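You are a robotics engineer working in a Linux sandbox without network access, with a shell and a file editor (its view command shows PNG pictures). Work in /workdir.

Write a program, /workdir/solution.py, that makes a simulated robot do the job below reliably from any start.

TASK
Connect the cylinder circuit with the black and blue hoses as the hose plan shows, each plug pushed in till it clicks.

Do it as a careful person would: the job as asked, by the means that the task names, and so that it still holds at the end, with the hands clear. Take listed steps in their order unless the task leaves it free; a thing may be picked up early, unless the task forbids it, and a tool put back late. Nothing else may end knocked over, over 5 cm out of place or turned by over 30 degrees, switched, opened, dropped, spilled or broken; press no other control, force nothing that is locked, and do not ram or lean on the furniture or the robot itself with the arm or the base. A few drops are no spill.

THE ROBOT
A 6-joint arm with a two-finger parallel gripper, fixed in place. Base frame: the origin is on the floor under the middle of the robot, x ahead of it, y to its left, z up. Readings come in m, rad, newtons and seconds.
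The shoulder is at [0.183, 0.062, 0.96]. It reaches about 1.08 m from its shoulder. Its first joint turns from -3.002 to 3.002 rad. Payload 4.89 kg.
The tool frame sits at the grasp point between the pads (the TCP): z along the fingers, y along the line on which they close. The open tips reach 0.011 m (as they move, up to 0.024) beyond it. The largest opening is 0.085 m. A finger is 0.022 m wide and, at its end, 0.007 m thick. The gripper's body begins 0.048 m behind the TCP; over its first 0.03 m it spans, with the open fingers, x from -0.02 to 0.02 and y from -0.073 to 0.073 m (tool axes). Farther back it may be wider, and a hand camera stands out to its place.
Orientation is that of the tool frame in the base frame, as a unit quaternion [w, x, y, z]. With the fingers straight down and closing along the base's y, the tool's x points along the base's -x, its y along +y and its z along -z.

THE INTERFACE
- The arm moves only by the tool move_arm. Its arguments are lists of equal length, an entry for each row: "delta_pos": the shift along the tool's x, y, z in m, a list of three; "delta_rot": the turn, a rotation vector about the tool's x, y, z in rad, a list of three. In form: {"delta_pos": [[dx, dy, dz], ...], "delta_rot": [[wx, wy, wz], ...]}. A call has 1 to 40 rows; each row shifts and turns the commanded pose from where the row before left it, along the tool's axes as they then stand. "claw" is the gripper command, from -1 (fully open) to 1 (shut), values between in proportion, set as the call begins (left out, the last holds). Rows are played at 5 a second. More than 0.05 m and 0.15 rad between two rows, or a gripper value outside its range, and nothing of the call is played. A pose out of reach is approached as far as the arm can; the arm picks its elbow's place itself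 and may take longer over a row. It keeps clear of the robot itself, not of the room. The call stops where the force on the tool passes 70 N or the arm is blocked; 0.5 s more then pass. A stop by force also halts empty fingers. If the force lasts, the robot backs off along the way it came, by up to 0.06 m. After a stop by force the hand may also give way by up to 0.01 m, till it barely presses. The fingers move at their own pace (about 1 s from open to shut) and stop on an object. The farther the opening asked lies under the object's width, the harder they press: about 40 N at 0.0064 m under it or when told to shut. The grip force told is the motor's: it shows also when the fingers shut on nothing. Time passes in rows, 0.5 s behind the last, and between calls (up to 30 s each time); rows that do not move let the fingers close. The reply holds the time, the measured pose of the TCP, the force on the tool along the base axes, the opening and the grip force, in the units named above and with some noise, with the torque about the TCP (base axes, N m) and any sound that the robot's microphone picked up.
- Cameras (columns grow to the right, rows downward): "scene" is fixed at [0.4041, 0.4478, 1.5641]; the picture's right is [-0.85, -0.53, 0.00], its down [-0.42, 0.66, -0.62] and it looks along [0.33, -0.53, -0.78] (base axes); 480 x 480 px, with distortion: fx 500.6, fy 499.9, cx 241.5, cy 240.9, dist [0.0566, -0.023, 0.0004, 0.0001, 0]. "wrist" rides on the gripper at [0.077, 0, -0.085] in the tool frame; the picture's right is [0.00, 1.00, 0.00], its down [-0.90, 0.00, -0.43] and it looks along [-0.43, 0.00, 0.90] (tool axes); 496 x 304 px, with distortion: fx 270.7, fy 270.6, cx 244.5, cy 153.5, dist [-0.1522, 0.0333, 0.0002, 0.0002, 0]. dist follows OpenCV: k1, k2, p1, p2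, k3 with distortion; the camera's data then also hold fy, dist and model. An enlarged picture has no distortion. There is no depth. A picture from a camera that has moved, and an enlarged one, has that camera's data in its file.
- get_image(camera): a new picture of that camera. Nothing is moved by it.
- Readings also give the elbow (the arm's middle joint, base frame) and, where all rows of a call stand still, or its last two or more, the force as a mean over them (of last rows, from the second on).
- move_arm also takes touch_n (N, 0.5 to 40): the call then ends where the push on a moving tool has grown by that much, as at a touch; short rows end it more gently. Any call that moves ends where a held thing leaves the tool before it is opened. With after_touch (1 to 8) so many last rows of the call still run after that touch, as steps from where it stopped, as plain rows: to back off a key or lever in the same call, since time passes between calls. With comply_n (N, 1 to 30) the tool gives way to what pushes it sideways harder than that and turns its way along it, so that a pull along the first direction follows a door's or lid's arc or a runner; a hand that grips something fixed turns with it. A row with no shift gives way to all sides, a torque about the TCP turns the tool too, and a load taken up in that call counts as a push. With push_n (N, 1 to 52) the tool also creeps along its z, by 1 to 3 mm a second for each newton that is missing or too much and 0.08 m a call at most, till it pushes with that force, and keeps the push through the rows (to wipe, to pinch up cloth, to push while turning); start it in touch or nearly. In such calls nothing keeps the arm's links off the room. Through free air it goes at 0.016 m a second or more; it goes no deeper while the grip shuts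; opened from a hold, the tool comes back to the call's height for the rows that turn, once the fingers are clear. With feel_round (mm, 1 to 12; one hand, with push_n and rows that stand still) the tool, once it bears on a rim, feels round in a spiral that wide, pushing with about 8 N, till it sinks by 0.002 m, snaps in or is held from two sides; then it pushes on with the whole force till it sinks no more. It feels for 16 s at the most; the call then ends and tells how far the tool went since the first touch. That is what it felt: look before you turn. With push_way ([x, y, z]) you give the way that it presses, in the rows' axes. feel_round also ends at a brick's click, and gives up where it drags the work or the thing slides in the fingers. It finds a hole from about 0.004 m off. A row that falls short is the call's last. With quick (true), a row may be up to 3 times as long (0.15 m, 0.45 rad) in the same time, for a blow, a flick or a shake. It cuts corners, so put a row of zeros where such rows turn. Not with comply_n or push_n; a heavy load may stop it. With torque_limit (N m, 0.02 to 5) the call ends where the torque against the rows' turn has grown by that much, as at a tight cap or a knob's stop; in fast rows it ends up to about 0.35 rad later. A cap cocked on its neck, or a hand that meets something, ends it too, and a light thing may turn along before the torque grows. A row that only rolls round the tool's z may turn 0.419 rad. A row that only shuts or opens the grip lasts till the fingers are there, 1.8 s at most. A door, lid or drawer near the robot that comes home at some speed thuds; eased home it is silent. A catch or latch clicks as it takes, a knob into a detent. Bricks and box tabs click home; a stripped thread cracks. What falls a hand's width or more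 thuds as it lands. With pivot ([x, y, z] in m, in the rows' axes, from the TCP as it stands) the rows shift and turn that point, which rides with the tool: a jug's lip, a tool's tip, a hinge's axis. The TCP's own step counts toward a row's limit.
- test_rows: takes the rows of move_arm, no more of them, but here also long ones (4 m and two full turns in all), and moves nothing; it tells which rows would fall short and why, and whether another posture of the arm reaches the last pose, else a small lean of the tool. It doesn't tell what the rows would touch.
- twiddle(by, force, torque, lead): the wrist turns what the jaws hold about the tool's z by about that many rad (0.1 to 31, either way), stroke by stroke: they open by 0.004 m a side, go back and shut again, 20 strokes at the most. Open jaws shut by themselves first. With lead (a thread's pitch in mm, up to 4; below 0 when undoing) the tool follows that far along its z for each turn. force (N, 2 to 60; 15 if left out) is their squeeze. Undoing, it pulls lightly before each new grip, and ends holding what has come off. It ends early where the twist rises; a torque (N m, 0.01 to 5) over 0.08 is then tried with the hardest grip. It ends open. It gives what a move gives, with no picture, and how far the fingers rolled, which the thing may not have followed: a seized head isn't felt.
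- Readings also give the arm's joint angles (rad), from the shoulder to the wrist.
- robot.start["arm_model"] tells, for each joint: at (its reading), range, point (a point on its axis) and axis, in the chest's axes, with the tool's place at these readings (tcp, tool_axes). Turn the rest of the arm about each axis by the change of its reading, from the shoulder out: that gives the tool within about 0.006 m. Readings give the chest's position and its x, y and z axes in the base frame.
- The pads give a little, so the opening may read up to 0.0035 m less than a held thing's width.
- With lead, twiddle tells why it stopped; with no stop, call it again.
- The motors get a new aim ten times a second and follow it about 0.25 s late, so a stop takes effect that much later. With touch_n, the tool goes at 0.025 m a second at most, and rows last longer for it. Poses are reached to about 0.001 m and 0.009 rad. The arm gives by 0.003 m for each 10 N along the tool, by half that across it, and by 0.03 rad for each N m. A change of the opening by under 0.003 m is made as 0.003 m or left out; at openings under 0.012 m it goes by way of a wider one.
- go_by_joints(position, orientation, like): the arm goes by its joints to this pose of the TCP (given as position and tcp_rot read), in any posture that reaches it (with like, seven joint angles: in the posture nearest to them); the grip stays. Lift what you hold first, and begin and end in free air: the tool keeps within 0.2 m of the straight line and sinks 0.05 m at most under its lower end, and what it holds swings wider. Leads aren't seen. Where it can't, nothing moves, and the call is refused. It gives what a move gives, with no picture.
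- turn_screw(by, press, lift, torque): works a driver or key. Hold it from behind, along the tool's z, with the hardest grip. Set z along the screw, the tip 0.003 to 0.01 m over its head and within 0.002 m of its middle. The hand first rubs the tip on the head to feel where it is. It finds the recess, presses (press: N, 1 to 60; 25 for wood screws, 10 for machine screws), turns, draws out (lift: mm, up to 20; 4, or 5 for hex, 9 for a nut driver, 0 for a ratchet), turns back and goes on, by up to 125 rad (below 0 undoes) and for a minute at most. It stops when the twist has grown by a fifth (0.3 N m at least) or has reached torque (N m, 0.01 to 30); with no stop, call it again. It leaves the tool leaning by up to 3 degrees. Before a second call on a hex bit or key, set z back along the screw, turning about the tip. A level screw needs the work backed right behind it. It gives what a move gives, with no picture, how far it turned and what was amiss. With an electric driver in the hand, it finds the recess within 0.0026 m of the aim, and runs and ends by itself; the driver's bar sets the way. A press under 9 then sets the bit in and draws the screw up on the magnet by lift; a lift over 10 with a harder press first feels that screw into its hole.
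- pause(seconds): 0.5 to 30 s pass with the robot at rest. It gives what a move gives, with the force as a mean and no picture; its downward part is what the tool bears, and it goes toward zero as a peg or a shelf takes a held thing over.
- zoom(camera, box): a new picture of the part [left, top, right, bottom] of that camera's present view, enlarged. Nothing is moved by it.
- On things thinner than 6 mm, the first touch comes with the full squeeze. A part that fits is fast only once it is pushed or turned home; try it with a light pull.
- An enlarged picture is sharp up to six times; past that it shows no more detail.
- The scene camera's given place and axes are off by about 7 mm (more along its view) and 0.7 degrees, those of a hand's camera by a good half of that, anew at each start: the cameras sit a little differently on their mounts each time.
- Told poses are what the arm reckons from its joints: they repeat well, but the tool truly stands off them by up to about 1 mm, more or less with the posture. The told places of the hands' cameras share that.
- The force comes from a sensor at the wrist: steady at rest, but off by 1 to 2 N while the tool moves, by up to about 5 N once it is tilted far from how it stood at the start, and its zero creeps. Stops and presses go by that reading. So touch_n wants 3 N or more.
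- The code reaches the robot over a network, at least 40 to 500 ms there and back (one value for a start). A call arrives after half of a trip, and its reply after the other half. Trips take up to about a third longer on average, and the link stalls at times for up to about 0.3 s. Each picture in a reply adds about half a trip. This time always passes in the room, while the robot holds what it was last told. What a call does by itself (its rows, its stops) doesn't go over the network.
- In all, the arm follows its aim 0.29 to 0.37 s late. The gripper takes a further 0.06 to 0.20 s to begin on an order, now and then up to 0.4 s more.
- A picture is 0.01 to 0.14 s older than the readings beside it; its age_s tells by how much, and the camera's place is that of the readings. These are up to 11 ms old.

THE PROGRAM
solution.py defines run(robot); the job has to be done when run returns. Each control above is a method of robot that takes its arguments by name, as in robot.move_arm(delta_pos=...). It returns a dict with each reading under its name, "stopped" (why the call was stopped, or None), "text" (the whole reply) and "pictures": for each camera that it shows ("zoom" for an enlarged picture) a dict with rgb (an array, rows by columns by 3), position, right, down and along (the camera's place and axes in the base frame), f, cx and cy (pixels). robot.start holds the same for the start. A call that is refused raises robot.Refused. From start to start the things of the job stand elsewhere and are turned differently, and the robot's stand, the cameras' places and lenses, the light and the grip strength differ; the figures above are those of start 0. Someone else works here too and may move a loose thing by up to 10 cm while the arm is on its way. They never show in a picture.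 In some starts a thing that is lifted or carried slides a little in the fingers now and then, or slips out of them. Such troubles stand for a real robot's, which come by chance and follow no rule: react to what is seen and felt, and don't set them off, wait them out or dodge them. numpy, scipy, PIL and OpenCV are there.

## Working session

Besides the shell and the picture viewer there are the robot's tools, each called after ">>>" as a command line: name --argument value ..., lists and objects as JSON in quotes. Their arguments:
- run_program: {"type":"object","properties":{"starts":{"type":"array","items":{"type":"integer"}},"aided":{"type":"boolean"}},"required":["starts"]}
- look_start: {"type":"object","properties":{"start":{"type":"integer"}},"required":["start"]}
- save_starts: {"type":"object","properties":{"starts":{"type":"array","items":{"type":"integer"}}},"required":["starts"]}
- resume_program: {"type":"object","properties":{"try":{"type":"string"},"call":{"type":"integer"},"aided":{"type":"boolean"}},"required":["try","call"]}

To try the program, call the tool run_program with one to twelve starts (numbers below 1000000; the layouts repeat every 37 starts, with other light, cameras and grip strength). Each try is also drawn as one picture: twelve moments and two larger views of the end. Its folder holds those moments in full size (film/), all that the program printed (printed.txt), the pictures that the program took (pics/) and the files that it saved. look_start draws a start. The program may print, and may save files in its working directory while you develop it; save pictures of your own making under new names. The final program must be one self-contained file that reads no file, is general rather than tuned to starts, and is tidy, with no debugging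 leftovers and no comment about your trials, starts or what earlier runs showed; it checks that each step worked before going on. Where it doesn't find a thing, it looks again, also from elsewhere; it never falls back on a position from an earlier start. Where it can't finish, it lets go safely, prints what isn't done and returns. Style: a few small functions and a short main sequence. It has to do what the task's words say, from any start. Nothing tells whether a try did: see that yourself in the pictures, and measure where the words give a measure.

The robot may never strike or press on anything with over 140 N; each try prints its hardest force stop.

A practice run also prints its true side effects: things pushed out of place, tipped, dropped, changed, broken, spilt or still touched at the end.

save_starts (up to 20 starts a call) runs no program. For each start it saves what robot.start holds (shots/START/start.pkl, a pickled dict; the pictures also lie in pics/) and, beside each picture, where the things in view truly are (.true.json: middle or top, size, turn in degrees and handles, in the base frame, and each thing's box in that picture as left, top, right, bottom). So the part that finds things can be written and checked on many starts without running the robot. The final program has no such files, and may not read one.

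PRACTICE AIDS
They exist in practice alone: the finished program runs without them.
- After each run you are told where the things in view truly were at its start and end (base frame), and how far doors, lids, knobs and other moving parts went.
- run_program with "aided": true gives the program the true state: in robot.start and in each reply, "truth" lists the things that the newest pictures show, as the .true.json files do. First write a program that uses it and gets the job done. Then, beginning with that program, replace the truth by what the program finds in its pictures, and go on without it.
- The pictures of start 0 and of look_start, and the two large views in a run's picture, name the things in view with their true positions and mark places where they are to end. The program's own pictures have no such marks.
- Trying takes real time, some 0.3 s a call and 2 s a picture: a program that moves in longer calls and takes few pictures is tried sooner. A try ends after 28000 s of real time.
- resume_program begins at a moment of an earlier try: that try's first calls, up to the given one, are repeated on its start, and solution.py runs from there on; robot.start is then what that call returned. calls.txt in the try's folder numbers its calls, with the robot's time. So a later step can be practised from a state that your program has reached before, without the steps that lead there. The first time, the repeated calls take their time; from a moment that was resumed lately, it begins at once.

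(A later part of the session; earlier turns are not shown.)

>>> run_program --starts '[23,24,27,29,30,33,34,35,36]' --aided true

```text
start 23: the program ran to its end; ended at 1142 s after 521 calls; force stops 0; side effects: none; picture: runs/022_start23/film.png
truly, at the start (base frame, m): black hose middle [0.72, -0.013, 0.743]; black hose plug middle [0.697, 0.115, 0.746], turned -171.0 degrees; black hose plug middle [0.738, -0.141, 0.746], turned -176.0 degrees; black hose middle [0.817, -0.334, 0.743]; black hose plug middle [0.806, -0.205, 0.746], turned -177.0 degrees; black hose plug middle [0.828, -0.463, 0.746], turned -177.0 degrees; blue hose middle [0.739, -0.202, 0.743]; blue hose plug middle [0.793, -0.004, 0.746], turned 165.0 degrees; blue hose plug middle [0.685, -0.399, 0.746], turned 167.0 degrees; blue hose middle [0.676, -0.255, 0.743]; blue hose plug middle [0.677, -0.05, 0.746], turned 171.0 degrees; blue hose plug middle [0.675, -0.459, 0.746], turned 174.0 degrees; blue hose middle [0.577, -0.177, 0.743]; blue hose plug middle [0.562, 0.028, 0.746], turned 179.0 degrees; blue hose plug middle [0.592, -0.381, 0.746], turned 179.0 degrees; coil spring middle [0.583, 0.23, 0.748], turned 120.0 degrees
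truly, at the end (base frame, m): black hose middle [0.737, 0.054, 0.768]; black hose plug middle [0.809, 0.078, 0.778], turned -9.0 degrees; black hose plug middle [0.809, 0.024, 0.778], turned 165.0 degrees; black hose middle [0.737, -0.033, 0.767]; black hose plug middle [0.809, -0.008, 0.778], turned -90.0 degrees; black hose plug middle [0.808, -0.062, 0.778], turned -90.0 degrees; blue hose middle [0.711, 0.015, 0.76]; blue hose plug middle [0.809, 0.11, 0.778], turned -91.0 degrees; blue hose plug middle [0.808, -0.094, 0.778], turned -91.0 degrees; blue hose middle [0.703, -0.178, 0.758]; blue hose plug middle [0.809, -0.126, 0.778], turned 6.0 degrees; blue hose plug middle [0.809, -0.22, 0.778], turned 156.0 degrees; blue hose middle [0.706, -0.233, 0.76]; blue hose plug middle [0.809, -0.158, 0.778], turned 100.0 degrees; blue hose plug middle [0.809, -0.32, 0.777], turned 164.0 degrees
All five hoses are connected.

start 24: the program ran to its end; ended at 627 s after 347 calls; force stops 0; side effects: none; picture: runs/022_start24/film.png
truly, at the start (base frame, m): black hose middle [0.747, 0.013, 0.743]; black hose plug middle [0.766, 0.141, 0.746], turned 169.0 degrees; black hose plug middle [0.728, -0.115, 0.746], turned 169.0 degrees; black hose middle [0.68, -0.194, 0.743]; black hose plug middle [0.685, -0.064, 0.746], turned 171.0 degrees; black hose plug middle [0.688, -0.323, 0.746], turned -178.0 degrees; blue hose middle [0.628, -0.19, 0.743]; blue hose plug middle [0.683, 0.007, 0.746], turned 164.0 degrees; blue hose plug middle [0.569, -0.385, 0.746], turned 169.0 degrees; blue hose middle [0.594, -0.155, 0.744]; blue hose plug middle [0.578, 0.049, 0.746], turned -178.0 degrees; blue hose plug middle [0.619, -0.358, 0.747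], turned -84.0 degrees; blue hose middle [0.556, -0.034, 0.743]; blue hose plug middle [0.577, 0.17, 0.746], turned 169.0 degrees; blue hose plug middle [0.535, -0.238, 0.746], turned 169.0 degrees
truly, at the end (base frame, m): black hose middle [0.736, 0.104, 0.769]; black hose plug middle [0.808, 0.128, 0.778], turned 87.0 degrees; black hose plug middle [0.809, 0.074, 0.778], turned -144.0 degrees; black hose middle [0.737, 0.008, 0.77]; black hose plug middle [0.809, 0.042, 0.778], turned -82.0 degrees; black hose plug middle [0.809, -0.012, 0.778], turned 94.0 degrees; blue hose middle [0.706, -0.183, 0.76]; blue hose plug middle [0.809, -0.108, 0.778], turned -16.0 degrees; blue hose plug middle [0.809, -0.27, 0.778], turned -160.0 degrees; blue hose middle [0.702, -0.127, 0.758]; blue hose plug middle [0.809, -0.076, 0.778], turned 86.0 degrees; blue hose plug middle [0.809, -0.17, 0.778], turned -140.0 degrees; blue hose middle [0.712, 0.063, 0.759]; blue hose plug middle [0.808, 0.16, 0.778], turned 91.0 degrees; blue hose plug middle [0.809, -0.044, 0.778], turned -87.0 degrees
All five hoses are connected.

start 27: the program ran to its end; ended at 906 s after 441 calls; force stops 0; side effects: none; picture: runs/022_start27/film.png
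truly, at the start (base frame, m): black hose middle [0.854, -0.166, 0.744]; black hose plug middle [0.842, -0.037, 0.746], turned -178.0 degrees; black hose plug middle [0.871, -0.295, 0.747], turned -80.0 degrees; black hose middle [0.862, -0.261, 0.743]; black hose plug middle [0.884, -0.134, 0.746], turned 175.0 degrees; black hose plug middle [0.838, -0.389, 0.746], turned 172.0 degrees; blue hose middle [0.761, -0.305, 0.743]; blue hose plug middle [0.795, -0.103, 0.746], turned 165.0 degrees; blue hose plug middle [0.727, -0.507, 0.746], turned 165.0 degrees; blue hose middle [0.752, -0.133, 0.743]; blue hose plug middle [0.775, 0.07, 0.746], turned 168.0 degrees; blue hose plug middle [0.728, -0.337, 0.746], turned 168.0 degrees; blue hose middle [0.676, -0.178, 0.743]; blue hose plug middle [0.718, 0.022, 0.746], turned 163.0 degrees; blue hose plug middle [0.634, -0.378, 0.746], turned 163.0 degrees; coil spring middle [0.683, 0.13, 0.748], turned 120.0 degrees
truly, at the end (base frame, m): black hose middle [0.836, -0.049, 0.769]; black hose plug middle [0.909, -0.022, 0.778], turned 20.0 degrees; black hose plug middle [0.908, -0.076, 0.778], turned 102.0 degrees; black hose middle [0.837, -0.142, 0.77]; black hose plug middle [0.909, -0.108, 0.778], turned 22.0 degrees; black hose plug middle [0.909, -0.163, 0.778], turned -87.0 degrees; blue hose middle [0.803, -0.267, 0.758]; blue hose plug middle [0.908, -0.226, 0.778], turned -19.0 degrees; blue hose plug middle [0.909, -0.32, 0.778], turned -101.0 degrees; blue hose middle [0.806, -0.342, 0.759]; blue hose plug middle [0.909, -0.258, 0.778], turned 66.0 degrees; blue hose plug middle [0.908, -0.42, 0.778], turned -126.0 degrees; blue hose middle [0.812, -0.088, 0.758]; blue hose plug middle [0.909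, 0.01, 0.778], turned -5.0 degrees; blue hose plug middle [0.909, -0.194, 0.778], turned -137.0 degrees
All five hoses are connected.

start 29: the program ran to its end; ended at 747 s after 346 calls; force stops 0; side effects: none; picture: runs/022_start29/film.png
truly, at the start (base frame, m): black hose middle [0.716, -0.093, 0.743]; black hose plug middle [0.719, 0.037, 0.746], turned 176.0 degrees; black hose plug middle [0.712, -0.223, 0.746], turned 176.0 degrees; black hose middle [0.765, -0.321, 0.743]; black hose plug middle [0.758, -0.192, 0.746], turned -179.0 degrees; black hose plug middle [0.773, -0.451, 0.746], turned -179.0 degrees; blue hose middle [0.708, -0.31, 0.743]; blue hose plug middle [0.698, -0.106, 0.746], turned 178.0 degrees; blue hose plug middle [0.719, -0.515, 0.746], turned 178.0 degrees; blue hose middle [0.654, -0.081, 0.743]; blue hose plug middle [0.641, 0.123, 0.746], turned 178.0 degrees; blue hose plug middle [0.666, -0.285, 0.746], turned 178.0 degrees; blue hose middle [0.588, -0.245, 0.743]; blue hose plug middle [0.547, -0.044, 0.746], turned -174.0 degrees; blue hose plug middle [0.629, -0.445, 0.746], turned -174.0 degrees
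truly, at the end (base frame, m): black hose middle [0.736, 0.004, 0.77]; black hose plug middle [0.808, 0.028, 0.778], turned 19.0 degrees; black hose plug middle [0.808, -0.026, 0.778], turned -100.0 degrees; black hose middle [0.736, -0.089, 0.77]; black hose plug middle [0.808, -0.058, 0.778], turned 106.0 degrees; black hose plug middle [0.808, -0.111, 0.778], turned -98.0 degrees; blue hose middle [0.703, -0.218, 0.759]; blue hose plug middle [0.809, -0.176, 0.778], turned -88.0 degrees; blue hose plug middle [0.809, -0.27, 0.778], turned -116.0 degrees; blue hose middle [0.711, -0.045, 0.758]; blue hose plug middle [0.808, 0.06, 0.778], turned 27.0 degrees; blue hose plug middle [0.809, -0.144, 0.778], turned -90.0 degrees; blue hose middle [0.706, -0.286, 0.761]; blue hose plug middle [0.809, -0.208, 0.778], turned -89.0 degrees; blue hose plug middle [0.808, -0.371, 0.778], turned 91.0 degrees
All five hoses are connected.

start 30: the program ran to its end; ended at 747 s after 389 calls; force stops 0; side effects: none; picture: runs/022_start30/film.png
truly, at the start (base frame, m): black hose middle [0.822, 0.076, 0.743]; black hose plug middle [0.817, 0.205, 0.746], turned -180.0 degrees; black hose plug middle [0.827, -0.054, 0.746], turned -180.0 degrees; black hose middle [0.808, -0.108, 0.743]; black hose plug middle [0.819, 0.021, 0.746], turned 173.0 degrees; black hose plug middle [0.797, -0.237, 0.746], turned 173.0 degrees; blue hose middle [0.71, -0.205, 0.743]; blue hose plug middle [0.683, -0.002, 0.746], turned -177.0 degrees; blue hose plug middle [0.736, -0.408, 0.746], turned 180.0 degrees; blue hose middle [0.731, -0.106, 0.743]; blue hose plug middle [0.745, 0.098, 0.746], turned 168.0 degrees; blue hose plug middle [0.716, -0.31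, 0.747], turned -95.0 degrees; blue hose middle [0.628, -0.084, 0.743]; blue hose plug middle [0.615, 0.12, 0.746], turned 178.0 degrees; blue hose plug middle [0.64, -0.288, 0.746], turned 178.0 degrees
truly, at the end (base frame, m): black hose middle [0.787, 0.105, 0.769]; black hose plug middle [0.859, 0.128, 0.778], turned 90.0 degrees; black hose plug middle [0.859, 0.074, 0.778], turned -103.0 degrees; black hose middle [0.786, 0.01, 0.771]; black hose plug middle [0.859, 0.042, 0.778], turned -119.0 degrees; black hose plug middle [0.859, -0.012, 0.778], turned -71.0 degrees; blue hose middle [0.762, 0.06, 0.759]; blue hose plug middle [0.858, 0.16, 0.778], turned 93.0 degrees; blue hose plug middle [0.859, -0.045, 0.778], turned 90.0 degrees; blue hose middle [0.752, -0.124, 0.762]; blue hose plug middle [0.859, -0.076, 0.778], turned -90.0 degrees; blue hose plug middle [0.859, -0.17, 0.778], turned -90.0 degrees; blue hose middle [0.756, -0.183, 0.76]; blue hose plug middle [0.858, -0.108, 0.778], turned -13.0 degrees; blue hose plug middle [0.858, -0.27, 0.778], turned -99.0 degrees
All five hoses are connected.

start 33: the program ran to its end; ended at 897 s after 446 calls; force stops 0; side effects: none; picture: runs/022_start33/film.png
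truly, at the start (base frame, m): black hose middle [0.796, -0.1, 0.743]; black hose plug middle [0.77, 0.027, 0.746], turned -172.0 degrees; black hose plug middle [0.824, -0.227, 0.747], turned -78.0 degrees; black hose middle [0.787, -0.238, 0.744]; black hose plug middle [0.759, -0.112, 0.746], turned -177.0 degrees; black hose plug middle [0.839, -0.355, 0.746], turned -44.0 degrees; blue hose middle [0.745, -0.058, 0.743]; blue hose plug middle [0.747, 0.147, 0.746], turned 175.0 degrees; blue hose plug middle [0.744, -0.262, 0.746], turned 174.0 degrees; blue hose middle [0.826, -0.181, 0.743]; blue hose plug middle [0.873, 0.017, 0.746], turned 166.0 degrees; blue hose plug middle [0.781, -0.38, 0.746], turned 175.0 degrees; blue hose middle [0.661, -0.185, 0.743]; blue hose plug middle [0.65, 0.02, 0.746], turned 178.0 degrees; blue hose plug middle [0.671, -0.389, 0.746], turned 178.0 degrees
truly, at the end (base frame, m): black hose middle [0.836, 0.053, 0.77]; black hose plug middle [0.909, 0.078, 0.778], turned 132.0 degrees; black hose plug middle [0.909, 0.024, 0.778], turned 121.0 degrees; black hose middle [0.836, -0.04, 0.77]; black hose plug middle [0.909, -0.008, 0.778], turned 58.0 degrees; black hose plug middle [0.908, -0.062, 0.778], turned -18.0 degrees; blue hose middle [0.812, 0.011, 0.758]; blue hose plug middle [0.909, 0.11, 0.778], turned -14.0 degrees; blue hose plug middle [0.909, -0.094, 0.778], turned -113.0 degrees; blue hose middle [0.806, -0.242, 0.76]; blue hose plug middle [0.909, -0.158, 0.778], turned 80.0 degrees; blue hose plug middle [0.909, -0.32, 0.778], turned -83.0 degrees; blue hose middle [0.803, -0.166, 0.758]; blue hose plug middle [0.908, -0.126, 0.778], turned 3.0 degrees; blue hose plug middle [0.909, -0.22, 0.778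], turned -153.0 degrees
All five hoses are connected.

start 34: the program ran to its end; ended at 754 s after 389 calls; force stops 0; side effects: none; picture: runs/022_start34/film.png
truly, at the start (base frame, m): black hose middle [0.712, -0.151, 0.743]; black hose plug middle [0.678, -0.026, 0.746], turned -167.0 degrees; black hose plug middle [0.747, -0.276, 0.746], turned -167.0 degrees; black hose middle [0.6, -0.118, 0.743]; black hose plug middle [0.622, 0.01, 0.746], turned 163.0 degrees; black hose plug middle [0.586, -0.247, 0.746], turned 173.0 degrees; blue hose middle [0.612, -0.262, 0.743]; blue hose plug middle [0.601, -0.058, 0.747], turned -86.0 degrees; blue hose plug middle [0.622, -0.467, 0.746], turned 180.0 degrees; blue hose middle [0.563, -0.118, 0.743]; blue hose plug middle [0.555, 0.086, 0.746], turned 179.0 degrees; blue hose plug middle [0.57, -0.323, 0.746], turned 179.0 degrees; blue hose middle [0.536, -0.038, 0.743]; blue hose plug middle [0.549, 0.167, 0.746], turned 171.0 degrees; blue hose plug middle [0.524, -0.242, 0.746], turned 171.0 degrees
truly, at the end (base frame, m): black hose middle [0.686, 0.054, 0.769]; black hose plug middle [0.758, 0.078, 0.778], turned -20.0 degrees; black hose plug middle [0.758, 0.024, 0.778], turned -150.0 degrees; black hose middle [0.686, -0.04, 0.77]; black hose plug middle [0.759, -0.008, 0.778], turned 8.0 degrees; black hose plug middle [0.758, -0.062, 0.778], turned -63.0 degrees; blue hose middle [0.656, -0.228, 0.761]; blue hose plug middle [0.759, -0.158, 0.778], turned 16.0 degrees; blue hose plug middle [0.759, -0.32, 0.778], turned -91.0 degrees; blue hose middle [0.652, -0.178, 0.759]; blue hose plug middle [0.758, -0.126, 0.778], turned 13.0 degrees; blue hose plug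 middle [0.759, -0.22, 0.778], turned -85.0 degrees; blue hose middle [0.662, 0.012, 0.758]; blue hose plug middle [0.759, 0.11, 0.778], turned -55.0 degrees; blue hose plug middle [0.758, -0.094, 0.778], turned 159.0 degrees
All five hoses are connected.

start 35: the program ran to its end; ended at 972 s after 487 calls; force stops 0; side effects: none; picture: runs/022_start35/film.png
truly, at the start (base frame, m): black hose middle [0.778, -0.12, 0.743]; black hose plug middle [0.797, 0.008, 0.746], turned 170.0 degrees; black hose plug middle [0.759, -0.249, 0.747], turned -112.0 degrees; black hose middle [0.697, -0.173, 0.743]; black hose plug middle [0.681, -0.044, 0.746], turned -176.0 degrees; black hose plug middle [0.712, -0.302, 0.746], turned -176.0 degrees; blue hose middle [0.739, -0.107, 0.743]; blue hose plug middle [0.701, 0.094, 0.746], turned -176.0 degrees; blue hose plug middle [0.778, -0.308, 0.746], turned 173.0 degrees; blue hose middle [0.638, -0.071, 0.743]; blue hose plug middle [0.652, 0.133, 0.746], turned 171.0 degrees; blue hose plug middle [0.623, -0.275, 0.746], turned 170.0 degrees; blue hose middle [0.543, -0.048, 0.743]; blue hose plug middle [0.533, 0.156, 0.746], turned 178.0 degrees; blue hose plug middle [0.552, -0.253, 0.746], turned 178.0 degrees; coil spring middle [0.583, 0.28, 0.748], turned 120.0 degrees
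truly, at the end (base frame, m): black hose middle [0.738, 0.018, 0.764]; black hose plug middle [0.808, 0.042, 0.778], turned 178.0 degrees; black hose plug middle [0.809, -0.012, 0.778], turned -84.0 degrees; black hose middle [0.737, 0.094, 0.769]; black hose plug middle [0.809, 0.128, 0.778], turned 1.0 degrees; black hose plug middle [0.809, 0.074, 0.778], turned -100.0 degrees; blue hose middle [0.703, -0.118, 0.758]; blue hose plug middle [0.809, -0.076, 0.778], turned -38.0 degrees; blue hose plug middle [0.809, -0.17, 0.778], turned -150.0 degrees; blue hose middle [0.706, -0.192, 0.76]; blue hose plug middle [0.809, -0.108, 0.778], turned -94.0 degrees; blue hose plug middle [0.809, -0.27, 0.778], turned 92.0 degrees; blue hose middle [0.712, 0.062, 0.758]; blue hose plug middle [0.809, 0.16, 0.778], turned -39.0 degrees; blue hose plug middle [0.809, -0.044, 0.778], turned 125.0 degrees
All five hoses are connected.

start 36: the program ran to its end; ended at 913 s after 464 calls; force stops 1, the hardest at 70 N; side effects: none; picture: runs/022_start36/film.png
truly, at the start (base frame, m): black hose middle [0.732, -0.126, 0.744]; black hose plug middle [0.701, 0.0, 0.746], turned -168.0 degrees; black hose plug middle [0.766, -0.251, 0.746], turned -146.0 degrees; black hose middle [0.74, -0.169, 0.743]; black hose plug middle [0.788, -0.049, 0.746], turned 159.0 degrees; black hose plug middle [0.689, -0.288, 0.746], turned 30.0 degrees; blue hose middle [0.659, -0.21, 0.743]; blue hose plug middle [0.636, -0.007, 0.746], turned -174.0 degrees; blue hose plug middle [0.682, -0.413, 0.746], turned -174.0 degrees; blue hose middle [0.623, -0.291, 0.744]; blue hose plug middle [0.594, -0.089, 0.746], turned -172.0 degrees; blue hose plug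 middle [0.655, -0.492, 0.747], turned -80.0 degrees; blue hose middle [0.655, -0.304, 0.744]; blue hose plug middle [0.678, -0.101, 0.746], turned -177.0 degrees; blue hose plug middle [0.612, -0.503, 0.746], turned 171.0 degrees; coil spring middle [0.583, 0.18, 0.748], turned 120.0 degrees
truly, at the end (base frame, m): black hose middle [0.737, 0.001, 0.769]; black hose plug middle [0.809, 0.028, 0.778], turned 0.0 degrees; black hose plug middle [0.809, -0.026, 0.778], turned -74.0 degrees; black hose middle [0.738, -0.083, 0.763]; black hose plug middle [0.809, -0.058, 0.778], turned 7.0 degrees; black hose plug middle [0.809, -0.112, 0.778], turned -91.0 degrees; blue hose middle [0.712, -0.039, 0.758]; blue hose plug middle [0.809, 0.06, 0.778], turned -82.0 degrees; blue hose plug middle [0.809, -0.144, 0.778], turned 104.0 degrees; blue hose middle [0.707, -0.295, 0.759]; blue hose plug middle [0.809, -0.209, 0.778], turned 41.0 degrees; blue hose plug middle [0.808, -0.37, 0.779], turned -26.0 degrees; blue hose middle [0.703, -0.216, 0.758]; blue hose plug middle [0.808, -0.176, 0.778], turned 14.0 degrees; blue hose plug middle [0.809, -0.27, 0.778], turned -135.0 degrees
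All five hoses are connected.
```

```bash
cd /workdir/dev; ls; ls /workdir; python3 brief.py 022_start{23,24,27,29,30,33,34,35,36}
```

```text
brief.py
cache.py
core.py
data.py
debug.py
e1.py
e2.py
e3.py
e4.py
e5.py
e6.py
e7.py
ed.py
exp.py
fit2.py
fitw.py
lib0.py
main.py
main_v1.py
main_v2.py
main_v3.py
off.py
plan_test.py
see.py
story.py
t1.py
t10.py
t11.py
t12.py
t13.py
t14.py
t15.py
t16.py
t17.py
t18.py
t19.py
t2.py
t20.py
t21.py
t22.py
t23.py
t24.py
t3.py
t4.py
t5.py
t6.py
t7.py
t8.py
t9.py
x0.py
x1.py
x2.py
x3.py
__pycache__
build.sh
dev
mont.py
pics
runs
shots
solution.py
start0
== 022_start23 Rail(0.8191+0.1096j,0.7387,-0.0001)
2 @73 [start 2] notfree cov0 blu53(11cm) T20(none) SHIFT
3 @88 [start 2] notfree cov0 T20(none) RAKE
4 @100 [start 2] notfree cov0 T20(none) RAKE
5 @112 [start 2] notfree cov0 T20(none) RAKE
6 @124 [start 2] notfree cov0 T20(none) RAKE
7 @136 [start 2] notfree cov0 T20(none) RAKE
8 @148 [start 2] notfree cov0 T20(none) RAKE
9 @160 [start 2] notfree cov0 T20(none) RAKE
10 @172 [start 2] notfree cov0 T20(none) RAKE
11 @184 [start 2] notfree cov0 T20(none) RAKE
12 @196 [start 2] notfree cov0 T20(none) RAKE
13 @208 [start 2] notfree cov0 T20(none) RAKE
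14 @220 [start 2] notfree cov0 T84(14cm) SHIFT
16 @266 lead=28.6 [valve 14] notfree cov0 blu7(15cm) T65(6cm) SHIFT
18 @312 [P1] free cov0 blu53(21cm) SHIFT
25 @514 PLAY {0.2,0.6,-0.4,-0.2,-0.2,0.2,0.2,-0.4,-0.0,0.6}
   clean: 10 t=1141.7
== 022_start24 Rail(0.8189+0.1598j,0.7407,-0.0001)
4 @138 [P1] free cov0 blu69(16cm) SHIFT
11 @340 PLAY {0.2,0.4,0.2,0.2,0.2,-0.4,0.4,0.4,0.4,0.4}
   clean: 10 t=627.3
== 022_start27 Rail(0.9180+0.0084j,0.7395,-0.0008)
1 @43 lead=8.37 [start 1] notfree cov0 bla43(13cm) T54(7cm) SHIFT
2 @58 lead=15.6 [start 1] notfree cov0 blu66(11cm) T82(5cm) SHIFT [STOP carry:  in row 7: the force on the tool ch]
4 @104 [start 2] notfree cov0 blu23(8cm) T61(11cm) SHIFT
5 @119 [start 2] free cov0 blu23(7cm) SHIFT
8 @198 [P1] free cov0 blu97(21cm) SHIFT
9 @213 [P1] free cov0 blu12(3cm) P1 c2.7 L2.00 pick ok 16(-0,2) g26
11 @277 [valve 4] notfree cov0 blu47(6cm) T69(4cm) SHIFT
12 @292 [valve 4] free cov0 blu2(5cm) valve 4 c2.0 L2.02 pick ok 18(1,2) g28
14 @356 [valve 2] free cov0 T71(4cm) SHIFT
17 @434 PLAY {-0.0,0.4,0.2,0.4,-0.2,-0.0,0.6,-0.2,-0.2,0.6}
   clean: 8 t=905.7
== 022_start29 Rail(0.8189+0.0599j,0.7388,-0.0009)
1 @42 lead=26.4 [start 1] notfree cov1 blu130(12cm) T46(4cm) SHIFT
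11 @339 PLAY {0.2,-0.0,-0.2,0.6,0.8,-0.2,-0.2,-0.2,-0.0,1.0}
   clean: 10 t=747.2
== 022_start30 Rail(0.8683+0.1609j,0.7391,0.0013)
0 @11 [P2] notfree cov0 blu37(15cm) T89(11cm) SHIFT
1 @26 [P2] free cov0 blu10(11cm) P2 c1.5 L1.70 pick ok 20(-1,1) g41
2 @58 lead=25.8 [start 1] free cov1 blu82(10cm) T1(15cm) SHIFT
4 @104 [start 2] notfree cov0 T46(13cm) SHIFT
10 @274 lead=2.20 [A] free cov1 blu17(5cm) T29(7cm) SHIFT
14 @382 PLAY {-0.4,0.4,-0.2,-0.0,0.4,-0.4,-0.0,0.6,-0.2,-0.0}
   clean: 9 t=746.5
== 022_start33 Rail(0.9201+0.1093j,0.7394,-0.0018)
0 @11 [P2] free cov0 blu41(8cm) SHIFT
2 @56 lead=27.6 [start 1] notfree cov0 blu11(10cm) T69(8cm) SHIFT
3 @71 lead=27.9 [start 1] notfree cov0 blu125(9cm) T66(5cm) SHIFT
5 @117 [start 2] notfree cov0 blu37(8cm) blu93(3cm) T58(19cm) SHIFT
6 @132 [start 2] free cov0 blu52(7cm) SHIFT
8 @178 lead=27.6 [valve 14] notfree cov0 blu4(3cm) T69(6cm) SHIFT
10 @223 [P1] free cov0 blu31(19cm) SHIFT
11 @238 [P1] notfree cov0 blu59(4cm) blu14(3cm) T60(8cm) SHIFT
18 @439 PLAY {-0.2,-0.2,-0.2,0.4,0.2,-0.2,-0.0,-0.2,0.4,-0.4}
   clean: 10 t=896.6
== 022_start34 Rail(0.7691+0.1091j,0.7395,-0.0016)
2 @73 [start 2] free cov1 blu44(13cm) T17(12cm) SHIFT
5 @150 [P1] free cov1 blu47(10cm) T38(16cm) SHIFT
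7 @196 lead=23.1 [valve 1] notfree cov0 blu47(7cm) T81(7cm) SHIFT
10 @273 lead=26.3 [A] notfree cov0 blu59(3cm) T48(7cm) SHIFT
14 @382 PLAY {0.4,0.4,0.4,0.2,-0.0,0.8,0.6,0.4,-0.0,-0.4}
   clean: 10 t=754.1
== 022_start35 Rail(0.8184+0.1602j,0.7396,0.0019)
0 @11 [P2] free cov0 blu3(4cm) P2 c1.3 L1.73 pick ok 20(-2,2) g36
2 @75 [start 2] notfree cov0 blu33(12cm) T72(21cm) SHIFT
3 @90 [start 2] notfree cov0 blu29(16cm) T68(15cm) SHIFT
4 @105 [start 2] free cov0 blu36(18cm) SHIFT
5 @120 [start 2] free cov0 blu21(5cm) SHIFT
7 @167 lead=27.4 [valve 14] notfree cov0 blu6(3cm) blu3(3cm) T91(7cm) SHIFT
9 @214 [P1] free cov0 blu24(3cm) SHIFT
10 @229 [P1] free cov0 blu28(10cm) SHIFT
11 @244 [P1] free cov0 blu55(5cm) SHIFT
13 @291 lead=20.4 [valve 1] notfree cov0 blu4(3cm) T81(9cm) SHIFT
16 @370 lead=29.3 [A] free cov1 blu57(8cm) T-4(3cm) SHIFT
20 @480 PLAY {0.2,-0.2,-0.6,0.2,-0.4,-0.0,0.2,-0.0,0.2,-0.2}
   clean: 9 t=971.6
== 022_start36 Rail(0.8191+0.0599j,0.7395,-0.0016)
0 @11 [P2] free cov0 bla20(18cm) SHIFT
1 @26 [P2] free cov1 bla47(6cm) T63(6cm) SHIFT
3 @72 lead=27.3 [start 1] notfree cov1 bla147(9cm) T65(8cm) SHIFT
6 @149 lead=28.2 [valve 14] notfree cov0 blu4(3cm) blu56(16cm) T91(3cm) SHIFT [STOP shift_hose:  in row 1: the force on the tool pa] gap 0.0 rise 0.0078
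7 @161 lead=28.7 [valve 14] notfree cov1 blu-42(9cm) blu124(15cm) T98(4cm) SHIFT
8 @176 lead=28.0 [valve 14] notfree cov0 blu81(17cm) T65(4cm) SHIFT
10 @222 [P1] notfree cov0 blu8(3cm) blu4(3cm) T74(12cm) SHIFT
13 @300 [valve 4] free cov1 blu4(3cm) T14(3cm) valve 4 c2.7 L1.93 pick ok 18(-2,2) g35
14 @331 lead=9.90 [A] notfree cov1 blu21(18cm) T84(8cm) SHIFT
15 @346 lead=27.9 [A] free cov1 blu57(10cm) T38(3cm) SHIFT
19 @457 PLAY {0.2,-0.2,0.6,0.2,0.2,-0.0,0.8,0.2,0.2,-0.8}
   clean: 9 t=913.0
```

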